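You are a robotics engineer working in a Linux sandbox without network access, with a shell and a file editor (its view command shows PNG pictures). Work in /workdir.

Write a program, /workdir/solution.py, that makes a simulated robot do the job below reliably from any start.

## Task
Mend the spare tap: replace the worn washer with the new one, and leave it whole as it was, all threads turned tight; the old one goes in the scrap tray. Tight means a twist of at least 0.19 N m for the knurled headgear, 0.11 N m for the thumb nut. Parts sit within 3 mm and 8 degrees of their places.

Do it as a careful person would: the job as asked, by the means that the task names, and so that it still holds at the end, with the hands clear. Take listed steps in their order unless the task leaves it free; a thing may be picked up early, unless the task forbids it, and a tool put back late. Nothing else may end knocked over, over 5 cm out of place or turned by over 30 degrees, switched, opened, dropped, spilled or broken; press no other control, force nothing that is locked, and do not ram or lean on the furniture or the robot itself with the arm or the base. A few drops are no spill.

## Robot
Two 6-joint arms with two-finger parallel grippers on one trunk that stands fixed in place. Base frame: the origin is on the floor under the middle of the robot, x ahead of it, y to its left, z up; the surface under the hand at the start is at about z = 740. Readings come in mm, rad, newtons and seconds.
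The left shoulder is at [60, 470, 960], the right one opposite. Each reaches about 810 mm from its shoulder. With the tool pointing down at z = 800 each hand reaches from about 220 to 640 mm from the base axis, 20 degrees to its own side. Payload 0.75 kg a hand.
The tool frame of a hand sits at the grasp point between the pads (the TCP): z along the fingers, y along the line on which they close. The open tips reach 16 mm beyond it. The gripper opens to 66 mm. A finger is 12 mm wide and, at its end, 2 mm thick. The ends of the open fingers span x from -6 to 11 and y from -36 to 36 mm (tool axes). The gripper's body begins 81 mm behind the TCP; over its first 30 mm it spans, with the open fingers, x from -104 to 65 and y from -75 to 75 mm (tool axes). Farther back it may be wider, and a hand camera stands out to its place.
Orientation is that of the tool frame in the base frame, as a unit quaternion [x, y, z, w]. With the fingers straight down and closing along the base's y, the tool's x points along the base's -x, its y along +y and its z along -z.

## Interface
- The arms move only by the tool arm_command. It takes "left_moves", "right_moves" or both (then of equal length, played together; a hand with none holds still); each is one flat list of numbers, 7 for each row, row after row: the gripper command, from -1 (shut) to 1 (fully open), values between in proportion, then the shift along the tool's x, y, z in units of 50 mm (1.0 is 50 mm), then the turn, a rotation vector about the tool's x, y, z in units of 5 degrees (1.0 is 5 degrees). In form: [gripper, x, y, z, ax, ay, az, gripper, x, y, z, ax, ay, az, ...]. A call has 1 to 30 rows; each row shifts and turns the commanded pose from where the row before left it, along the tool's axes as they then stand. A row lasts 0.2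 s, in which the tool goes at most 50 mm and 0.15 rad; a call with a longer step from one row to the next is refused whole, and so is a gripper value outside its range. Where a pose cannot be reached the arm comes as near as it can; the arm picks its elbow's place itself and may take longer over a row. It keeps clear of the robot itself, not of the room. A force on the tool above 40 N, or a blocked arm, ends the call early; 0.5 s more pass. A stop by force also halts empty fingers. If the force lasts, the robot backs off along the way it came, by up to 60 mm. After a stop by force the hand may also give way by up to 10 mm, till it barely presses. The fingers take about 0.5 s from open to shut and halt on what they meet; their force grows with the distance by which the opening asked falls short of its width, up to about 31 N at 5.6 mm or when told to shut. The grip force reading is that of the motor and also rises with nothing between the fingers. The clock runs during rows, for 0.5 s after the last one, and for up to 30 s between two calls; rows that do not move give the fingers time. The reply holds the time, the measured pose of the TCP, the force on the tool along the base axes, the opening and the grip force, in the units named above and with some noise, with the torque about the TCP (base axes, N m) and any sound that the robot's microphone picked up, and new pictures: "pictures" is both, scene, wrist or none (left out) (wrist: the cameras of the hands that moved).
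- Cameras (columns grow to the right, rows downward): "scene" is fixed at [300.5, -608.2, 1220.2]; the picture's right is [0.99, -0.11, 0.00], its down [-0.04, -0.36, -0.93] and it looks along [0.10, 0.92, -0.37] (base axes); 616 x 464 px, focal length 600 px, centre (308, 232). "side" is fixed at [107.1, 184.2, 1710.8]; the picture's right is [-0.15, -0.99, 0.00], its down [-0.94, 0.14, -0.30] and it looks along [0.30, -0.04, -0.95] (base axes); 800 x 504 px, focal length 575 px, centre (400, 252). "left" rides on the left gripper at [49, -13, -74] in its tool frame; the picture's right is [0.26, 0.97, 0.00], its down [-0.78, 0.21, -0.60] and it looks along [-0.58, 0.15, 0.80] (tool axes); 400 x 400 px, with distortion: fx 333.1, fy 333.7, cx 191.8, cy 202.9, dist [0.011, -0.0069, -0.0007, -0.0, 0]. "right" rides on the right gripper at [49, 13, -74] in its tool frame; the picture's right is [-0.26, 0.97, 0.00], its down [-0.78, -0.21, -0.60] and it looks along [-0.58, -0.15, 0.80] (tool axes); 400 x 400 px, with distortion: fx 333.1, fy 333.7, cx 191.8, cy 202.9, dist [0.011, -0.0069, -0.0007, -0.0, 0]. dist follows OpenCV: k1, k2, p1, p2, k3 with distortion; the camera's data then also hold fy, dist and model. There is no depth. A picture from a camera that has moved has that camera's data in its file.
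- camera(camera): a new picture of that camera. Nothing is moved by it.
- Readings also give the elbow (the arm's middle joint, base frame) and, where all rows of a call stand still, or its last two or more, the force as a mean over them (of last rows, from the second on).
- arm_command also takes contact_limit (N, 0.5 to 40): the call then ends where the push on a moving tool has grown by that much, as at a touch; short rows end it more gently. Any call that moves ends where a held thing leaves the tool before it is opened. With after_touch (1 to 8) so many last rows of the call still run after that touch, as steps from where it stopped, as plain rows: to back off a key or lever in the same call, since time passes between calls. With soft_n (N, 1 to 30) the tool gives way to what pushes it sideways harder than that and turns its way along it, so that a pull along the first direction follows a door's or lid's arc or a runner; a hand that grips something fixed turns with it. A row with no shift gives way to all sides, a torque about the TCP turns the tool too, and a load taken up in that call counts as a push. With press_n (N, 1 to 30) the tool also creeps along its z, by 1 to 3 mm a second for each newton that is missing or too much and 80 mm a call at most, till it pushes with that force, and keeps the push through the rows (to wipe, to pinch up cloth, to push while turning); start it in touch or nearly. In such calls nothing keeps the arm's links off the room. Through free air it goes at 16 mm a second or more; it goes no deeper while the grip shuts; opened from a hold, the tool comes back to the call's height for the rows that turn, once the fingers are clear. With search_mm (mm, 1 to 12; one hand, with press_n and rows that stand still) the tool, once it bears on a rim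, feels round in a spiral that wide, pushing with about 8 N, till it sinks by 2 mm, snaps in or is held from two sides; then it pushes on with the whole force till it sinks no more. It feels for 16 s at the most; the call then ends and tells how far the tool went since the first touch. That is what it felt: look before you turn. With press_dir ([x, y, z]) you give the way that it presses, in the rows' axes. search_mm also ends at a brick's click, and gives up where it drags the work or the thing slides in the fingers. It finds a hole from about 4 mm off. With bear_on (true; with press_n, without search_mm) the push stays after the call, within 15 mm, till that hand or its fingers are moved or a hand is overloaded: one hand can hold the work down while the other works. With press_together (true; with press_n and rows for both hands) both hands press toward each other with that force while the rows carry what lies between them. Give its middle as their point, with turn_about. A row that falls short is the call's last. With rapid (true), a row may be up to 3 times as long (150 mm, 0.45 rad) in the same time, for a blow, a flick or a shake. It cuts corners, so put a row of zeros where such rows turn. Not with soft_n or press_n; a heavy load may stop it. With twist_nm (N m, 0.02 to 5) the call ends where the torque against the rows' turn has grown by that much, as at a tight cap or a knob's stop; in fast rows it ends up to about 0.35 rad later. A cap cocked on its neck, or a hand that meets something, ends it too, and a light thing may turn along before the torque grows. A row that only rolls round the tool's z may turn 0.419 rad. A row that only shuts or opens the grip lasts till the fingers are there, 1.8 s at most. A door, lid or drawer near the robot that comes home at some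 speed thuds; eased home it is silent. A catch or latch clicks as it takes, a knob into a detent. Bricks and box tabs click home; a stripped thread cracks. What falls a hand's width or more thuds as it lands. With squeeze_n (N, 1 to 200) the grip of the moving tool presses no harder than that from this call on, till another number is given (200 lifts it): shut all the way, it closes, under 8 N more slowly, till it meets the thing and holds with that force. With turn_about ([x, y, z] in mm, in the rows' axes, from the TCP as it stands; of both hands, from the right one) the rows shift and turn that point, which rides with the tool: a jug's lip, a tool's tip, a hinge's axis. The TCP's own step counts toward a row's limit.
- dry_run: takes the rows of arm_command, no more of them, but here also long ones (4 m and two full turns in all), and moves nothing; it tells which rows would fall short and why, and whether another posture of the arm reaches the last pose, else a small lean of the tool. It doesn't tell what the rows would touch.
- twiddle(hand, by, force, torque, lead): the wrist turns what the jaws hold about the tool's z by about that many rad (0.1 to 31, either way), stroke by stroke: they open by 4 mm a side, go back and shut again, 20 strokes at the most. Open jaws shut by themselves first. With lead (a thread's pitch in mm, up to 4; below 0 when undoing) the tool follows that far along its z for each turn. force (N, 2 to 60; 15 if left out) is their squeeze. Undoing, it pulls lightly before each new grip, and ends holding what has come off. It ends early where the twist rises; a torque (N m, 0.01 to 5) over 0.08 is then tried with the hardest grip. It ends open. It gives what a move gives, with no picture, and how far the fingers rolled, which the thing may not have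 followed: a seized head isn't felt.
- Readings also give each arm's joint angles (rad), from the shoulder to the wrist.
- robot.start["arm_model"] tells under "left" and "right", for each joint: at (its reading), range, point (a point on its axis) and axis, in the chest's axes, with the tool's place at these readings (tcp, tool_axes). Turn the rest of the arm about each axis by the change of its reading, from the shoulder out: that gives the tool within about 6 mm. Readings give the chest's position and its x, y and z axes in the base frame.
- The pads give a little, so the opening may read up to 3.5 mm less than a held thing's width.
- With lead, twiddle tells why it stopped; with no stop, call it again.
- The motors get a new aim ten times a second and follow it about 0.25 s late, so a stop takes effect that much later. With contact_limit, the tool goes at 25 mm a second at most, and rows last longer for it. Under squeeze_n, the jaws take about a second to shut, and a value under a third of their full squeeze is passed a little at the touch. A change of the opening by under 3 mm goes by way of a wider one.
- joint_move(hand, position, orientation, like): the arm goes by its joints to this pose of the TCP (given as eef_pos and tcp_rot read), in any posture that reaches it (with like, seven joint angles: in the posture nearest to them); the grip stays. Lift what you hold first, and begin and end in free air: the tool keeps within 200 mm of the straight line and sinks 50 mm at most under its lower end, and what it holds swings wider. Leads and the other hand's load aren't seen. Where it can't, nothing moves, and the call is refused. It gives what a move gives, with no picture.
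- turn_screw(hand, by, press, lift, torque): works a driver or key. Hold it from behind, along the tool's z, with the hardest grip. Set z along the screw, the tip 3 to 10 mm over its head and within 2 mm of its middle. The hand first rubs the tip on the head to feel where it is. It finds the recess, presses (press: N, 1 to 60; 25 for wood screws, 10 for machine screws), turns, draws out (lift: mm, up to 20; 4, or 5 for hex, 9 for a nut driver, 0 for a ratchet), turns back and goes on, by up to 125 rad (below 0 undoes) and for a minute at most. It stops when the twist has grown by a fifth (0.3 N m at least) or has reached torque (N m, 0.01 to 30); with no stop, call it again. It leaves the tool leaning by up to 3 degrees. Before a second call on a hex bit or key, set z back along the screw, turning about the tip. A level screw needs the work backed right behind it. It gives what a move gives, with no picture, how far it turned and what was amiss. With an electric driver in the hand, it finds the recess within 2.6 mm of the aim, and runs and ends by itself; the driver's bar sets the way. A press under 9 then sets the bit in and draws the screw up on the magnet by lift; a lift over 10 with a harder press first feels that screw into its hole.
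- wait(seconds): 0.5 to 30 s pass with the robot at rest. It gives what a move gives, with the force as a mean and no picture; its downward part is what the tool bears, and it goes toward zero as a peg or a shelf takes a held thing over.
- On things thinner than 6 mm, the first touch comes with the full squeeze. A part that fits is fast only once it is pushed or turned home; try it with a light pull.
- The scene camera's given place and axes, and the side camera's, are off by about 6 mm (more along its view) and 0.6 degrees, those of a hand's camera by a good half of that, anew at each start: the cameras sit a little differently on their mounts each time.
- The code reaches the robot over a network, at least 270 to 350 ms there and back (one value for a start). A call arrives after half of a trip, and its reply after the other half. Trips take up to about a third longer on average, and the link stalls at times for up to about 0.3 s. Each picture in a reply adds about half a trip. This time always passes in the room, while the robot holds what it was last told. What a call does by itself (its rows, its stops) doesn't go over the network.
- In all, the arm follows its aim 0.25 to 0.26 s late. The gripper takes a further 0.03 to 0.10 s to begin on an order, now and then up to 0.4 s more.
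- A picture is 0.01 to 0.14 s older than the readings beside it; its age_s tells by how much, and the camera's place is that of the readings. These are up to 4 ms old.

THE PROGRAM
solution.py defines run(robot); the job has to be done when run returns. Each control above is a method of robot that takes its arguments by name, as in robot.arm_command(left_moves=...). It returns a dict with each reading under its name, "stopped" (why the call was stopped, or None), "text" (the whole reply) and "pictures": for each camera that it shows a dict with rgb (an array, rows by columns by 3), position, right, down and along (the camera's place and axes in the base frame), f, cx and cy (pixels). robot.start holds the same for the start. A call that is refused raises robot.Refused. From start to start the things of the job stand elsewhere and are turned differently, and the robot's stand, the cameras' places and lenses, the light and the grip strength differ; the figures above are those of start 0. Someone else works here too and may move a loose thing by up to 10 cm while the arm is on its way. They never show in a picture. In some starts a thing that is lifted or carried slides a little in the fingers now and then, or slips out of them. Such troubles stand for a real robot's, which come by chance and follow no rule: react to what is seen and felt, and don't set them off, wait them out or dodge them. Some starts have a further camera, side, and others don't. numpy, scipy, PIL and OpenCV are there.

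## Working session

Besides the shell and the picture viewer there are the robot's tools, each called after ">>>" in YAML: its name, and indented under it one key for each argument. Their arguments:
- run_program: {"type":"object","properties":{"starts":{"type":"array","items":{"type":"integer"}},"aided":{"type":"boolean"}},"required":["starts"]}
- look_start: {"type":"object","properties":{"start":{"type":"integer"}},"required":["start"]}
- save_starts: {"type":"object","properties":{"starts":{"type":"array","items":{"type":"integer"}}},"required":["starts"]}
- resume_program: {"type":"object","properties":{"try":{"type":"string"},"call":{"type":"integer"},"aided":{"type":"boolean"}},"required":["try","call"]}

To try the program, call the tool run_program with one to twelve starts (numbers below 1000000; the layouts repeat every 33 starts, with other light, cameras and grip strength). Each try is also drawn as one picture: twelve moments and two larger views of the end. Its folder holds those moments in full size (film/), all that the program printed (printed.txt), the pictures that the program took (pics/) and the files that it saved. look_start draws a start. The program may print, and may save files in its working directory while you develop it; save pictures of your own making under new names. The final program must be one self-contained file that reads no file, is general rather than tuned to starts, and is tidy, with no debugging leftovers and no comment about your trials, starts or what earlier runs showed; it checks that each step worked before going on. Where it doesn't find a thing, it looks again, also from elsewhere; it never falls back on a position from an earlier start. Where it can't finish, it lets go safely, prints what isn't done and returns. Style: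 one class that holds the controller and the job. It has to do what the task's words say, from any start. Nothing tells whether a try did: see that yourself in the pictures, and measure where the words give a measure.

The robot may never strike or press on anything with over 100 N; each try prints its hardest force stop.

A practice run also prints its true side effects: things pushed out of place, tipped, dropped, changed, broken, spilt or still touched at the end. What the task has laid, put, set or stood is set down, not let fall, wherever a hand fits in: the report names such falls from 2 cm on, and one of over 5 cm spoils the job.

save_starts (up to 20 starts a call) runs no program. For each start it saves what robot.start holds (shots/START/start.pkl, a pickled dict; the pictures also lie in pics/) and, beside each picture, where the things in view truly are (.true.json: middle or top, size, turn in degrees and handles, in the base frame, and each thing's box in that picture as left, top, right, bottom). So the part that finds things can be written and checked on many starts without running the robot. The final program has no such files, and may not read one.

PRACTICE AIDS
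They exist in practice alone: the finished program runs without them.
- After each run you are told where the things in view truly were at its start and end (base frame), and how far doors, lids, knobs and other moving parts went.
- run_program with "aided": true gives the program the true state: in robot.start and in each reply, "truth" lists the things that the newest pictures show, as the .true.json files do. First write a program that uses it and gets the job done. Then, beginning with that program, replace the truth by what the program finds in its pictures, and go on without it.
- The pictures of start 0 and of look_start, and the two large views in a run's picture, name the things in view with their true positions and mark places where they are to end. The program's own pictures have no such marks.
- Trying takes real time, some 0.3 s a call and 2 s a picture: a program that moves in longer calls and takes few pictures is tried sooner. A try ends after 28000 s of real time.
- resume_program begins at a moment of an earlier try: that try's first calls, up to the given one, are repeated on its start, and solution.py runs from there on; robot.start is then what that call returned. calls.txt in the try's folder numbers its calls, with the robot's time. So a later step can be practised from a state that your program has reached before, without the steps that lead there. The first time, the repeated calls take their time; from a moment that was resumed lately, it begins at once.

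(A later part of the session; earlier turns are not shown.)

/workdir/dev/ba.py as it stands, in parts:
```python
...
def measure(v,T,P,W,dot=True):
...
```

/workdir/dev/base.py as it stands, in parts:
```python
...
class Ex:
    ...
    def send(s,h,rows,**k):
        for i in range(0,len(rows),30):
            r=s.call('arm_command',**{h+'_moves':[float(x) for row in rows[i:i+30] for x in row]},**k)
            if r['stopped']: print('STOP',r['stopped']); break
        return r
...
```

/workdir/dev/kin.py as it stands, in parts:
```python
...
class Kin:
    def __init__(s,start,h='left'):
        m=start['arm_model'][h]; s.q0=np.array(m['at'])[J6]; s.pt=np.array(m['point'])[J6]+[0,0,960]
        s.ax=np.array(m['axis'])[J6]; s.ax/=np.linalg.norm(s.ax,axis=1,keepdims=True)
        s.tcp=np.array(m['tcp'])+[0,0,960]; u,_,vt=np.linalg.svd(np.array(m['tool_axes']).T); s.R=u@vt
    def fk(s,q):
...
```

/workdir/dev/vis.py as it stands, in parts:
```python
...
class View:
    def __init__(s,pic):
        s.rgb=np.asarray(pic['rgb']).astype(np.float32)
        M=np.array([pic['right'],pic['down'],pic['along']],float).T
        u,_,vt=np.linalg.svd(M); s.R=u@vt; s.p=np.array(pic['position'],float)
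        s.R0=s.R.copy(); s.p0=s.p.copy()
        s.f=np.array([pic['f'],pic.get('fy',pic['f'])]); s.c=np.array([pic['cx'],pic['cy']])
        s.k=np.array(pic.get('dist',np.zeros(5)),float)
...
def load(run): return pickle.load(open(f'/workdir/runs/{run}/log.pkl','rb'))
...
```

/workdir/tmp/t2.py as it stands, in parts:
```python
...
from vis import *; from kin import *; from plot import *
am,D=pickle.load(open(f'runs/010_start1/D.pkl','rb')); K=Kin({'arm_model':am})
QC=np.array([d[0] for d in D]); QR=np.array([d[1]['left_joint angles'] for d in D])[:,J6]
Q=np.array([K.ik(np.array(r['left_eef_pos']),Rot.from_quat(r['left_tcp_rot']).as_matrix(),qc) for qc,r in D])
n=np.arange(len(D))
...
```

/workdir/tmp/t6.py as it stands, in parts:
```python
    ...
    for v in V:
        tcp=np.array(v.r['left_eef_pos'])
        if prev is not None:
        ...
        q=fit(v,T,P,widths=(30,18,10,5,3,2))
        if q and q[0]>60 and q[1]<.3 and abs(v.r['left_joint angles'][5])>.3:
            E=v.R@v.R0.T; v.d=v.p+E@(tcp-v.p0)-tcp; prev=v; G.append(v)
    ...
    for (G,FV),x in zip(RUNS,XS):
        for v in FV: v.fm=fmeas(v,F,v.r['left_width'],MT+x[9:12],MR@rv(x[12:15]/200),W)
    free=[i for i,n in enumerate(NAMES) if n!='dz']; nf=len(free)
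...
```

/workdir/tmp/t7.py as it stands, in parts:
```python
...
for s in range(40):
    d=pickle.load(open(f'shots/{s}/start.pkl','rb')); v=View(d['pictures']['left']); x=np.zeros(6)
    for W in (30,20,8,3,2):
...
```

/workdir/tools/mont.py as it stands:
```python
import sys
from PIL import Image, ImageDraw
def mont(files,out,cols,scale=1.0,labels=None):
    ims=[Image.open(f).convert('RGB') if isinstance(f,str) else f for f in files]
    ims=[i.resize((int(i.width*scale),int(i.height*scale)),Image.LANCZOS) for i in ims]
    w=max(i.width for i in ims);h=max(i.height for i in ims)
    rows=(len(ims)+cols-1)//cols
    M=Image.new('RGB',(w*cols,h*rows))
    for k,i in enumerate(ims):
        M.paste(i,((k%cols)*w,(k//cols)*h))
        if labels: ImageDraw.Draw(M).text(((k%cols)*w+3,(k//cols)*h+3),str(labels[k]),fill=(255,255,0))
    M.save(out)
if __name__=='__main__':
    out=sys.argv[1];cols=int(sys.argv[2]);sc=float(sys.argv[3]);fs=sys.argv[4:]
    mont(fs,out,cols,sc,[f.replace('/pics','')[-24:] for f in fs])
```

```bash
cd /workdir; cat > dev/core.py <<'E'
from types import SimpleNamespace

import cv2
import numpy as np
from scipy import ndimage
from scipy.optimize import least_squares
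from scipy.spatial.transform import Rotation

BENCH = 740.0
UP = np.array([0.0, 0.0, 1.0])
OPEN = 66.0
MOVING = [0, 1, 3, 4, 5, 6]
SAG = np.array([0, -8, 1.5, 8, -2, -3]) / 1000
PLAY = np.array([4, 10, 6, 1, 1, 3]) / 1000


def turn(vector):
    return cv2.Rodrigues(np.asarray(vector, float))[0]


def turn_of(matrix):
    return Rotation.from_matrix(matrix).as_rotvec()


def frame(position=(0, 0, 0), axes=np.eye(3)):
    pose = np.eye(4)
    pose[:3, :3], pose[:3, 3] = axes, position
    return pose


def carry(pose, points):
    return np.asarray(points, float) @ pose[:3, :3].T + pose[:3, 3]


def nudged(pose, step):
    return frame(pose[:3, 3] + step[:3], turn(step[3:]) @ pose[:3, :3])


def gap(pose, other):
    return np.r_[pose[:3, 3] - other[:3, 3], turn_of(pose[:3, :3] @ other[:3, :3].T)]


def square(axes):
    u, _, vt = np.linalg.svd(np.array(axes, float).T)
    return u @ vt


def downward(position, yaw):
    return frame(position, turn(UP * yaw) @ np.diag([-1.0, 1.0, -1.0]))


def raised(pose, height):
    return frame(UP * height) @ pose


def wrap(angle, period=2 * np.pi):
    return (angle + period / 2) % period - period / 2


def make_view(picture):
    rgb = np.asarray(picture["rgb"], np.float32)
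    pose = frame(picture["position"], square([picture[k] for k in ("right", "down", "along")]))
    return SimpleNamespace(
        rgb=rgb, smooth=cv2.GaussianBlur(rgb, (0, 0), 0.7), given=pose, pose=pose,
        focal=np.array([picture["f"], picture.get("fy", picture["f"])]),
        centre=np.array([picture["cx"], picture["cy"]]),
        dist=np.array(picture.get("dist", np.zeros(5)), float))


def project(view, points, pose=None):
    pose = view.pose if pose is None else pose
    local = (np.asarray(points, float) - pose[:3, 3]) @ pose[:3, :3]
    depth = np.maximum(local[..., 2], 1.0)
    x, y = np.clip(local[..., 0] / depth, -2, 2), np.clip(local[..., 1] / depth, -2, 2)
    k1, k2, p1, p2, k3 = view.dist
    r = x * x + y * y
    gain = 1 + r * (k1 + r * (k2 + r * k3))
    bent = [x * gain + 2 * p1 * x * y + p2 * (r + 2 * x * x), y * gain + p1 * (r + 2 * y * y) + 2 * p2 * x * y]
    return np.stack(bent, -1) * view.focal + view.centre


def on_level(view, pixels, height):
    pixels = np.asarray(pixels, float)
    flat = cv2.undistortPoints(((pixels - view.centre) / view.focal).reshape(-1, 1, 2), np.eye(3), view.dist)
    rays = np.c_[flat.reshape(-1, 2), np.ones(len(flat))] @ view.pose[:3, :3].T
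    points = view.pose[:3, 3] + rays * ((height - view.pose[2, 3]) / rays[:, 2:])
    return points.reshape(pixels.shape[:-1] + (3,))


def colours(view, pixels):
    where = [pixels[..., 1], pixels[..., 0]]
    return [ndimage.map_coordinates(view.smooth[..., c], where, order=1, mode="nearest") for c in range(3)]


def inside(view, pixels, margin=2):
    return ((pixels > margin) & (pixels < np.array(view.rgb.shape[1::-1]) - 1 - margin)).all(-1)


def find_edges(view, pose, points, tangents, reach, judge):
    """Looks across each piece of outline (its inside lies on the left of the tangent, seen from the camera)."""
    pixels = project(view, points, pose)
    along = project(view, points + 0.1 * tangents, pose) - pixels
    normals = along[:, ::-1] * [-1, 1] / (np.linalg.norm(along, axis=1, keepdims=True) + 1e-9)
    steps = np.arange(-reach - 3, reach + 3.01, 0.5)
    track = pixels[:, None] + normals[:, None] * steps[:, None]
    signal, inner, outer = judge(*colours(view, track))
    drop = np.roll(signal, 1, 1) - np.roll(signal, -1, 1)
    valid = np.roll(inner, 5, 1) & np.roll(outer, -5, 1) & inside(view, track, 4)
    valid &= (drop >= np.roll(drop, 1, 1)) & (drop >= np.roll(drop, -1, 1))
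    valid[:, :6] = valid[:, -6:] = False
    best = np.where(valid, drop, 0).argmax(1).clip(1, len(steps) - 2)
    rows = np.arange(len(best))
    before, peak, after = (drop[rows, best + i] for i in (-1, 0, 1))
    shift = steps[best] + 0.25 * np.clip((before - after) / (before - 2 * peak + after - 1e-9), -2, 2)
    found = valid[rows, best] & (peak > 6)
    return SimpleNamespace(points=points[found], pixels=(pixels + normals * shift[:, None])[found],
                           normals=normals[found], found=found)


def misfit(view, pose, edges):
    return ((project(view, edges.points, pose) - edges.pixels) * edges.normals).sum(1)


def joined(parts):
    return SimpleNamespace(**{k: np.concatenate([getattr(p, k) for p in parts]) for k in vars(parts[0])})


def line(start, end, count, trim=0.08):
    start, end = np.array(start, float), np.array(end, float)
    points = start + (end - start) * np.linspace(trim, 1 - trim, count)[:, None]
    return points, np.tile((end - start) / np.linalg.norm(end - start), (count, 1))


def ring(centre, radius, count):
    angles = np.arange(count) * 2 * np.pi / count
    spokes = np.c_[np.cos(angles), np.sin(angles), np.zeros(count)]
    return np.array(centre) + radius * spokes, np.cross(UP, spokes)


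def outline(pieces):
    return [np.vstack(column) for column in zip(*pieces)]


def is_blue(r, g, b):
    return (b > 1.25 * r) & (b > 1.08 * g)


def is_wood(r, g, b):
    return (r > 1.15 * b) & (r < 2.2 * b) & (g > 0.65 * r)


def plate_edges(view, camera, reach, with_dot):
    """Edges of the blue base plate, its lugs, its screws and the nut's blue dot; camera is in the tap's frame."""
    sides = []
    for x0, x1, y0, y1, top, skip in ((-30, 95, -44.9, 44.9, 5, None), (18, 42, 45, 67, 3.1, 0), (18, 42, -67, -45, 3.1, 2)):
        corners = np.array([[x0, y0], [x1, y0], [x1, y1], [x0, y1], [x0, y0]], float)
        for i in range(4):
            a, b = corners[i:i + 2]
            facing = (camera[:2, 3] - a) @ [b[1] - a[1], a[0] - b[0]] > 0
            height = 1.9 if facing else top
            if i != skip:
                sides.append(line([*a, height], [*b, height], int(np.linalg.norm(b - a) / 3.3)))
    screws = [ring((30, y, 6.4), 4.45, 12) for y in (-57, 57)]
    parts = [find_edges(view, camera, *outline(sides), reach, lambda r, g, b: (b - r, is_blue(r, g, b), is_wood(r, g, b))),
             find_edges(view, camera, *outline(screws), reach, lambda r, g, b: (r, r > 90, is_blue(r, g, b)))]
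    if with_dot:
        parts.append(find_edges(view, camera, *ring((0, 0, 153), 6, 24), reach,
                                lambda r, g, b: (b - r, is_blue(r, g, b), r > 1.05 * b)))
    return joined(parts)


def finger_outline(width):
    pieces = []
    for side in (-1, 1):
        path = np.array([[12.5, 10.4, -4.7], [8.45, 2, 15.3], [8.45, 0, 15.3], [-1.5, 0, 15.3], [-8.3, 1.8, -4.7]])
        path[:, 1] = side * (path[:, 1] + width / 2)
        for i in (0, 2, 3):
            pieces.append(line(*path[i:i + 2][::side], 10, 0.15))
    return outline(pieces)


def finger_edges(view, camera, width, reach):
    def judge(r, g, b):
        light = np.maximum(r, b)
        return -light, light < 70, light > 85
    return find_edges(view, camera, *finger_outline(width), reach, judge)


def fit_camera(view, guess, measure, reaches, doubt):
    """Moves a camera pose until a known outline lies on the edges in its picture."""
    pose = guess
    for reach in reaches:
        edges = measure(pose, reach)
        if len(edges.points) < 15:
            return None
        def residuals(x):
            return np.r_[misfit(view, nudged(guess, x * doubt), edges) * 6 / reach, x]
        pose = nudged(guess, least_squares(residuals, gap(pose, guess) / doubt, loss="soft_l1").x * doubt)
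    errors = misfit(view, pose, edges)
    good = abs(errors) < 0.8
    edges = SimpleNamespace(points=edges.points[good], pixels=edges.pixels[good], normals=edges.normals[good])
    slopes = np.array([misfit(view, nudged(pose, step), edges) - errors[good] for step in np.diag(doubt * 1e-3)]).T
    slopes /= doubt * 1e-3
    return SimpleNamespace(pose=pose, count=int(good.sum()), share=good.mean(), information=slopes.T @ slopes / 0.3 ** 2,
                           pull=slopes.T @ errors[good] / 0.3 ** 2, edges=edges)


def weighed(fit, scatter):
    """The fitted pose and a matrix that turns a departure from it into standard deviations."""
    information = fit.information + np.diag(1e-6 / scatter ** 2)
    weight = np.linalg.inv(np.linalg.inv(information) + np.diag(scatter ** 2))
    return nudged(fit.pose, -np.linalg.solve(information + np.diag(1e-4 / scatter ** 2), fit.pull)), np.linalg.cholesky((weight + weight.T) / 2).T


class TapMender:
    def __init__(self, robot):
        self.robot = robot
        self.now = robot.start
        self.chain, self.joints, self.aim, self.slack, self.grip = {}, {}, {}, {}, {}
        for hand, model in robot.start["arm_model"].items():
            chest = frame(robot.start["chest position"], square(robot.start["chest axes"]))
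            axes = np.array(model["axis"])[MOVING] @ chest[:3, :3].T
            self.chain[hand] = SimpleNamespace(
                at=np.array(model["at"])[MOVING], limits=np.array(model["range"])[MOVING],
                points=carry(chest, np.array(model["point"])[MOVING]),
                axes=axes / np.linalg.norm(axes, axis=1, keepdims=True),
                tool=chest @ frame(model["tcp"], square(model["tool_axes"])))
            self.grip[hand] = 1.0
        self.take_in(robot.start)
        for hand in self.chain:
            self.aim[hand], self.slack[hand] = self.joints[hand].copy(), -np.clip(SAG, -PLAY, PLAY)
        self.errors = np.zeros(15)
        self.tap_guess = np.eye(4)
        self.tap_sights, self.finger_sights = [], []
        self.shift = np.zeros(3)

    # ---- kinematics

    def forward(self, joints, hand="left"):
        chain = self.chain[hand]
        pose, axes, points = np.eye(4), [], []
        for axis, point, angle in zip(chain.axes, chain.points, joints - chain.at):
            axes.append(pose[:3, :3] @ axis)
            points.append(carry(pose, point))
            spin = turn(axis * angle)
            pose = pose @ frame(point - spin @ point, spin)
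        pose = pose @ chain.tool
        return pose, np.vstack([np.cross(axes, pose[:3, 3] - points).T, np.transpose(axes)])

    def inverse(self, pose, seed, hand="left"):
        joints = np.array(seed, float)
        for _ in range(60):
            reached, jacobian = self.forward(joints, hand)
            step = np.linalg.lstsq(jacobian, gap(pose, reached), rcond=None)[0]
            joints += step * min(1, 0.3 / (abs(step).max() + 1e-12))
            if abs(step).max() < 1e-6:
                joints[5] = wrap(joints[5])
                return joints
        return None

    def take_in(self, reply):
        self.now = reply
        for hand in self.chain:
            pose = frame(reply[hand + "_eef_pos"], Rotation.from_quat(reply[hand + "_tcp_rot"]).as_matrix())
            read = np.array(reply[hand + "_joint angles"])[MOVING]
            solved = self.inverse(pose, read, hand)
            self.joints[hand] = read if solved is None or abs(solved - read).max() > 0.02 else solved

    def true_tool(self, joints, errors):
        return raised(self.forward(joints + np.r_[0, errors[:5]])[0], errors[5])

    def tool(self):
        return frame(self.shift) @ self.true_tool(self.joints["left"], self.errors)

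    def joints_for(self, pose, hand="left"):
        if hand != "left":
            return self.inverse(pose, self.joints[hand], hand)
        offsets = np.r_[0, self.errors[:5]]
        joints = self.inverse(raised(frame(-self.shift) @ pose, -self.errors[5]), self.joints[hand] + offsets)
        return None if joints is None else joints - offsets

    def tap(self, errors=None):
        errors = self.errors if errors is None else errors
        return nudged(self.tap_guess, np.r_[errors[12:14], 0, 0, 0, errors[14]])

    def mounted(self, view, errors):
        return nudged(view.mount, errors[6:12])

    def camera_pose(self, view, errors):
        return self.true_tool(view.joints, errors) @ self.mounted(view, errors)

    # ---- motion

    def call(self, name, **arguments):
        reply = getattr(self.robot, name)(**arguments)
        if "left_eef_pos" in reply:
            self.take_in(reply)
        return reply

    def rows_to(self, aim, hand, speed):
        start = self.aim[hand]
        first, last = self.forward(start, hand)[0], self.forward(aim, hand)[0]
        way = last[:3, 3] - first[:3, 3]
        count = int(np.ceil(max(np.linalg.norm(way) / (speed * 0.2), abs(aim - start).sum() / 0.135, 1e-6)))
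        rows, here = [], first
        for share in np.arange(1, count + 1) / count:
            there = frame(first[:3, 3] + way * share, self.forward(start + (aim - start) * share, hand)[0][:3, :3])
            step = np.linalg.inv(here) @ there
            rows.append(np.r_[self.grip[hand], step[:3, 3] / 50, np.degrees(turn_of(step[:3, :3])) / 5])
            here = there
        return rows

    def still(self, count=1, hand="left"):
        return [np.r_[self.grip[hand], np.zeros(6)] for _ in range(count)]

    def play(self, rows, hand="left", **options):
        for first in range(0, len(rows), 30):
            reply = self.call("arm_command", **{hand + "_moves": np.ravel(rows[first:first + 30]).tolist()}, **options)
            if self.cut_short(reply):
                self.lose_aim(hand)
                return False
        return True

    @staticmethod
    def cut_short(reply):
        return bool(reply["stopped"]) or any("out of reach" in key for key in reply)

    def lose_aim(self, hand="left"):
        self.aim[hand], self.slack[hand] = self.joints[hand] + SAG, np.zeros(6)

    def drive(self, change, hand="left", speed=150.0, rest=0, shake=False, **options):
        before = self.joints[hand].copy()
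        lean = np.clip(change / 0.003, -1, 1)
        wanted = np.where(abs(change) > 0.0012, PLAY * lean, self.slack[hand] * 0.5)
        extra = change + wanted - self.slack[hand]
        aim = self.aim[hand] + extra
        rows = self.rows_to(aim + np.r_[np.zeros(5), 0.04 * shake], hand, speed)
        if shake:
            rows.append(np.r_[self.grip[hand], np.zeros(5), -np.degrees(0.04) / 5 * (1 if hand == "right" else self.roll_sign)])
        if not self.play(rows + self.still(rest, hand), hand, **options):
            return False
        self.aim[hand] = aim
        self.slack[hand] = np.clip(self.slack[hand] + extra - (self.joints[hand] - before), -PLAY, PLAY)
        return True

    @property
    def roll_sign(self):
        chain = self.chain["left"]
        return np.sign(chain.axes[5] @ chain.tool[:3, 2])

    def move(self, pose, hand="left", **options):
        joints = self.joints_for(pose, hand)
        if joints is None:
            raise RuntimeError("out of reach")
        return self.drive(joints - self.joints[hand], hand, **options)

    def settle(self, pose, across=0.5, along=1.0, tilt=0.7, tries=14):
        for attempt in range(tries):
            miss = gap(pose, self.tool())
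            if np.hypot(*miss[:2]) < across and abs(miss[2]) < along and np.degrees(np.linalg.norm(miss[3:])) < tilt:
                return attempt
            jacobian = self.forward(self.joints["left"])[1]
            weights = 1 / np.r_[across, across, along, np.radians([tilt] * 3)]
            effort = 1 / np.array([0.004, 0.004, 0.004, 0.012, 0.012, 0.012]) * min(1, 1.5 / np.linalg.norm(miss * weights))
            change = np.linalg.lstsq(np.vstack([jacobian * weights[:, None], np.diag(effort)]), np.r_[miss * weights, np.zeros(6)], rcond=None)[0]
            self.drive(change, speed=60, shake=True)
        return -1

    def set_grip(self, width, rest=2, **options):
        self.grip["left"] = float(np.clip(2 * width / OPEN - 1, -1, 1))
        self.play(self.still(rest), **options)
        return self.now["left_width"]

    # ---- calibration

    def look(self):
        view = make_view(self.call("camera", camera="left")["pictures"]["left"])
        view.joints, view.width = self.joints["left"].copy(), self.now["left_width"]
        view.mount = np.linalg.inv(self.forward(view.joints)[0]) @ view.given
        view.pose = frame(self.shift) @ self.camera_pose(view, self.errors)
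        return view

    def sight_fingers(self, view):
        doubt = np.r_[4, 4, 4, np.radians([0.3] * 3)]
        fit = fit_camera(view, self.mounted(view, self.errors), lambda pose, reach: finger_edges(view, pose, view.width, reach),
                         (8, 3, 2) if self.finger_sights else (35, 20, 8, 3, 2), doubt)
        if fit and fit.count > 40:
            self.finger_sights.append((SimpleNamespace(mount=view.mount), *weighed(fit, np.r_[0.3, 0.3, 0.3, np.radians([0.5] * 3)])))
        return fit

    def sight_tap(self, view, with_dot=False, reaches=(6, 3, 2)):
        doubt = np.r_[10, 10, 10, np.radians([3] * 3)] * reaches[0] / 30
        fit = fit_camera(view, np.linalg.inv(self.tap()) @ view.pose,
                         lambda pose, reach: plate_edges(view, pose, reach, with_dot), reaches, doubt)
        if fit and fit.count > 50 and fit.share > 0.8:
            self.tap_sights.append((SimpleNamespace(joints=view.joints, mount=view.mount),
                                    *weighed(fit, np.r_[0.3, 0.3, 0.3, np.radians([0.06] * 3)])))
        return fit

    def calibrate(self):
        doubt = np.r_[np.radians([1, 1, 3, 2, 3]), 10, 4, 4, 4, np.radians([0.3] * 3), 30, 30, 0.3]
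        def residuals(x):
            errors = x * doubt
            to_tap = np.linalg.inv(self.tap(errors))
            return np.concatenate(
                [x] + [scale @ gap(to_tap @ self.camera_pose(view, errors), pose) for view, pose, scale in self.tap_sights]
                + [scale @ gap(self.mounted(view, errors), pose) for view, pose, scale in self.finger_sights])
        result = least_squares(residuals, self.errors / doubt, loss="soft_l1", f_scale=2, max_nfev=15)
        self.errors = result.x * doubt
        return result.fun[15:]
E
cat > dev/dbg.py <<'E'
import sys, pickle, os, time
from core import *
import core
np.set_printoptions(precision=2, suppress=True, linewidth=200)
class Dev(TapMender):
    def __init__(s,robot,state=None):
        s.f=open('log.txt','w'); s.n=0; s.k=0
        if state:
            d=pickle.load(open(state,'rb')); s.__dict__.update(d); s.robot=robot; s.resumed=True
        else: super().__init__(robot)
    def say(s,*a): print(f'[{s.n} {s.now["clock"]:.0f}s]',*a,file=s.f,flush=True)
    def call(s,name,**k):
        r=super().call(name,**k); s.n+=1
        if r.get('truth'): s.tr=r['truth']
        ex={a:b for a,b in r.items() if a not in ('text','pictures','truth','clock','taken','chest position','chest axes') and not a.startswith(('left_','right_')) and 'allow a turn' not in a and b is not None}
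        if ex: s.say('  !',name,ex)
        return r
    def mark(s,name):
        pickle.dump({k:v for k,v in s.__dict__.items() if k not in('robot','f')},open(f'state_{name}.pkl','wb')); s.say('MARK',name,s.n)
    def truth(s,name,cam=None):
        if cam: s.call('camera',camera=cam)
        for t in getattr(s,'tr',None) or s.robot.start['truth']:
            if t['name']==name: return t
    def tt(s,name,cam=None):
        t=s.truth(name,cam); return t and (name,t['centre'],t['yaw'],t['tilt'],t['foot_top_z'],t['size'])
    def st(s):
        T=np.linalg.inv(s.tap())@s.tool(); r=s.now
        return f"tcp {T[:3,3]} lean {np.degrees(T[:2,2])} yaw {np.degrees(np.arctan2(-T[1,0],-T[0,0])):.1f} F {r.get('left_mean force',r['left_wrist_force'])} M {r['left_torque']} w {r['left_width']} ff {r['left_finger_force']}"
    def at(s,z,yaw,x=0,y=0): return downward(s.tap()[:3,3]+[x,y,z],np.radians(yaw))
    def snap(s,name,cam='left'):
        if cam=='left': v=s.look()
        else: v=make_view(s.call('camera',camera=cam)['pictures'][cam])
        v.tap=s.tap(); v.tool=s.tool(); v.tr=getattr(s,'tr',None); s.k+=1
        pickle.dump({k:(x if k!='rgb' else x.astype(np.uint8)) for k,x in vars(v).items() if k!='smooth'},open(f'v{s.k:03d}_{name}_{cam}.pkl','wb')); cv2.imwrite(f'v{s.k:03d}_{name}_{cam}.png',v.rgb[...,::-1].astype(np.uint8))
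        return v
    def aided_calib(s):
        c=s.truth('thumb nut')['centre']; s.tap_guess=frame([c[0],c[1],BENCH])
        s.move(downward([287,-200,1100],0),'right')
        s.move(s.at(270,-20))
        for i,(yaw,off,z) in enumerate(((0,30,230),(0,90,140),(0,70,260),(60,20,220),(-60,70,200),(-120,20,220),(-90,110,170),(-45,0,195))):
            if z<190 or s.tool()[2,3]<BENCH+180: 
                s.move(raised(s.at(z,yaw)@frame([off,0,0]),max(0,200-z))) if z<190 else s.move(raised(s.tool(),70))
            s.move(s.at(z,yaw)@frame([off,0,0]),rest=2); v=s.snap('cal')
            a=s.sight_fingers(v); b=s.sight_tap(v,True,(30,18,10,5,3,2) if i<3 else (10,5,3,2)); r=s.calibrate()
            s.say('cal',a and a.count,b and (b.count,round(b.share,2)),np.degrees(s.errors[:5]),s.errors[5:9],np.degrees(s.errors[9:12]),s.errors[12:14],np.degrees(s.errors[14:]),'rms',np.sqrt(np.mean(r**2)).round(2))
    def observer(s,z=130,dist=200,yaw=60,lean=-45):
        R=downward([0,0,0],np.radians(yaw))[:3,:3]@turn([0,np.radians(lean),0])
        s.move(frame(s.tap()[:3,3]+[0,0,z]-R@(np.array([-0.58,-0.15,0.80])*dist+[49,13,-74]),R),'right')
E
cat > solution.py <<'E'
import sys; sys.path.insert(0,'/workdir/dev')
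from dbg import *
def run(robot):
    e=Dev(robot); e.aided_calib(); e.mark('cal')
    for z,yaw in ((200,-45),(175,-45),(200,0),(180,-60),(155,-45)):
        e.move(e.at(z,yaw)); e.say('moved',e.st()); n=e.settle(e.at(z,yaw)); e.say('settled',n,e.st())
    e.observer(); e.snap('pre'); e.snap('pre','right'); e.mark('atnut')
    e.set_grip(0,3); e.say(e.st()); e.snap('grip'); e.snap('grip','right'); e.mark('gripnut')
    r=e.call('twiddle',hand='left',by=-12.0,force=20,lead=-1.5); e.say(r['text']); e.say(e.st()); e.snap('tw'); e.snap('tw','right'); e.say(e.tt('thumb nut'))
E
```

```text
(no output)
```

>>> run_program:
  starts: [1]
  aided: true

```text
start 1: the program ran to its end; ended at 177 s after 57 calls; force stops 0; side effects: none; picture: runs/011_start1/film.png
truly, at the start (base frame, mm): new washer middle [454.0, 12.0, 759.0], turned 89.0 degrees; bell cover middle [336.0, 100.0, 838.0], turned -90.0 degrees; cross handle middle [336.0, 100.0, 870.0], turned -90.0 degrees; thumb nut middle [336.0, 100.0, 885.0], turned -90.0 degrees; scrap top [391.0, 265.0, 744.0], turned -88.0 degrees; scrap tray middle [391.0, 265.0, 753.0], turned -88.0 degrees; red tin middle [291.0, -235.0, 763.0], turned 0.0 degrees; yellow tin middle [471.0, -235.0, 763.0], turned 0.0 degrees; tap leaflet middle [633.0, 81.0, 873.0], turned -101.0 degrees
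truly, at the end (base frame, mm): new washer middle [454.0, 12.0, 759.0], turned 89.0 degrees; bell cover middle [336.0, 100.0, 838.0], turned -90.0 degrees; cross handle middle [336.0, 100.0, 871.0], turned -9.0 degrees; knurled headgear middle [336.0, 100.0, 848.0], turned -15.0 degrees; thumb nut middle [336.0, 100.0, 885.0], turned 0.0 degrees; scrap top [391.0, 265.0, 744.0], turned -88.0 degrees; scrap tray middle [391.0, 265.0, 753.0], turned -88.0 degrees; tap leaflet middle [633.0, 81.0, 873.0], turned -101.0 degrees; red tin middle [291.0, -235.0, 763.0], turned 0.0 degrees; yellow tin middle [471.0, -235.0, 763.0], turned 0.0 degrees; rice rack middle [331.0, -375.0, 755.0], turned -90.0 degrees
```

```bash
cd /workdir; R=$(ls -d runs/* | tail -1); echo $R; cat $R/log.txt | grep -v '^right_\|^chest'; python3 tools/mont.py tmp/a.png 3 1.2 $(ls $R/v*png | tail -6)
```

```text
runs/011_start1
[4 9s] cal 38 (153, np.float64(1.0)) [ 0.16  0.1  -1.36 -0.13  0.12] [-2.48  0.02  0.01  0.4 ] [-0.   -0.01 -0.  ] [ 0.66 -0.55] [-3.61] rms 0.69
[7 13s] cal 58 (145, np.float64(1.0)) [-0.33  0.15 -1.33  0.59  4.49] [-3.37 -1.07 -0.04  2.69] [ 0.14 -0.04 -0.15] [0.2  3.81] [0.94] rms 0.27
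[10 18s] cal 36 (153, np.float64(1.0)) [-0.23  0.3  -1.29  0.33  4.11] [-1.95 -1.09 -0.12  2.7 ] [ 0.11 -0.08 -0.13] [0.45 3.37] [0.56] rms 0.54
[12 22s] cal 60 (76, np.float64(0.99)) [-0.24  0.35 -1.4   0.46  4.16] [-1.68 -1.09 -0.52  2.77] [ 0.3  -0.07 -0.19] [0.35 3.65] [0.63] rms 0.5
[14 28s] cal 60 (119, np.float64(1.0)) [-0.04  0.17 -1.36  0.44  4.09] [-1.03 -1.05 -0.46  2.73] [ 0.3  -0.1  -0.24] [0.69 2.85] [0.62] rms 0.5
[16 33s] cal 58 (76, np.float64(0.96)) [-0.09  0.24 -1.35  0.42  3.96] [-1.12 -1.02 -0.38  2.66] [ 0.29 -0.11 -0.28] [0.47 3.06] [0.52] rms 0.5
[19 38s] cal 60 (113, np.float64(1.0)) [-0.04  0.18 -1.35  0.42  3.96] [-0.96 -1.04 -0.38  2.68] [ 0.29 -0.11 -0.29] [0.61 2.86] [0.54] rms 0.48
[22 44s] cal 60 (112, np.float64(0.97)) [-0.05  0.19 -1.35  0.42  3.85] [-1.03 -1.04 -0.34  2.65] [ 0.29 -0.12 -0.32] [0.55 2.86] [0.47] rms 0.46
[22 44s] MARK cal 22
[23 46s] moved tcp [  1.75  -1.04 203.33] lean [ 0.09 -0.12] yaw -45.2 F [-6.4, 7.4, -2.1] M [-0.01, -0.03, -0.02] w 66.0 ff 0.0
[27 51s] settled 4 tcp [  0.16   0.37 199.16] lean [-0.28  0.43] yaw -45.3 F [3.3, -3.7, 2.2] M [-0.01, 0.13, 0.11] w 66.0 ff 0.0
[28 53s] moved tcp [  0.14   0.15 174.36] lean [-0.1   0.07] yaw -45.7 F [1.0, -2.5, 3.9] M [0.11, 0.01, 0.12] w 66.0 ff 0.0
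[28 53s] settled 0 tcp [  0.14   0.15 174.36] lean [-0.1   0.07] yaw -45.7 F [1.0, -2.5, 3.9] M [0.11, 0.01, 0.12] w 66.0 ff 0.0
[29 55s] moved tcp [ -1.45   1.09 194.15] lean [-0.48  0.37] yaw -1.1 F [-0.6, 1.2, -4.2] M [-0.1, -0.02, -0.03] w 66.0 ff 0.0
[30 56s] settled 1 tcp [  0.36  -0.03 199.54] lean [-0.02  0.12] yaw 0.1 F [-0.6, -0.6, -4.9] M [-0.02, -0.02, 0.09] w 66.0 ff 0.0
[31 59s] moved tcp [  1.96  -2.28 186.23] lean [ 0.72 -0.69] yaw -60.1 F [1.4, -1.1, 2.3] M [0.0, 0.1, 0.07] w 66.0 ff 0.0
[33 62s] settled 2 tcp [ -0.04  -0.44 179.15] lean [-0.1  -0.04] yaw -60.5 F [3.4, -4.2, 2.0] M [0.05, 0.06, 0.07] w 66.0 ff 0.0
[34 63s] moved tcp [ -0.25  -0.57 155.08] lean [-0.22  0.11] yaw -46.1 F [0.9, -1.9, 2.8] M [0.02, 0.08, -0.06] w 66.0 ff 0.0
[48 81s] settled -1 tcp [ -1.04   1.34 154.09] lean [-0.17  0.2 ] yaw -45.3 F [2.6, -4.0, -0.9] M [-0.1, -0.01, 0.08] w 66.0 ff 0.2
[51 88s] MARK atnut 51
[52 91s] tcp [ -1.44   1.64 154.49] lean [-0.17  0.2 ] yaw -45.6 F [2.23, -3.73, -0.27] M [0.03, 0.05, 0.08] w 21.8 ff 33.1
[54 91s] MARK gripnut 54
[55 176s]   ! twiddle {'fingers rolled': -1.745, 'strokes': 5}
[55 176s] clock: 176.2
left_eef_pos: [335.9, 97.9, 883.6]
left_tcp_rot: [0.875, -0.484, -0.005, 0.014]
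left_wrist_force: [1.2, 2.3, -0.4]
left_mean force: [-0.35, 1.43, 1.1]
left_torque: [0.02, -0.02, -0.39]
left_width: 66.0
left_finger_force: 0.0
left_joint angles: [0.92, 0.463, 0.0, 1.515, 0.031, 1.162, 3.037]
left_elbow: [173.1, 321.0, 1201.9]
fingers rolled: -1.745
strokes: 5
[55 176s] tcp [  1.25  -0.37 141.98] lean [-0.64  0.08] yaw 124.9 F [-0.35, 1.43, 1.1] M [0.02, -0.02, -0.39] w 66.0 ff 0.0
[57 176s] ('thumb nut', [336.0, 100.0, 885.0], 0.0, 0, [877.0, 893.0], [23.0, 23.0, 16.0])
```

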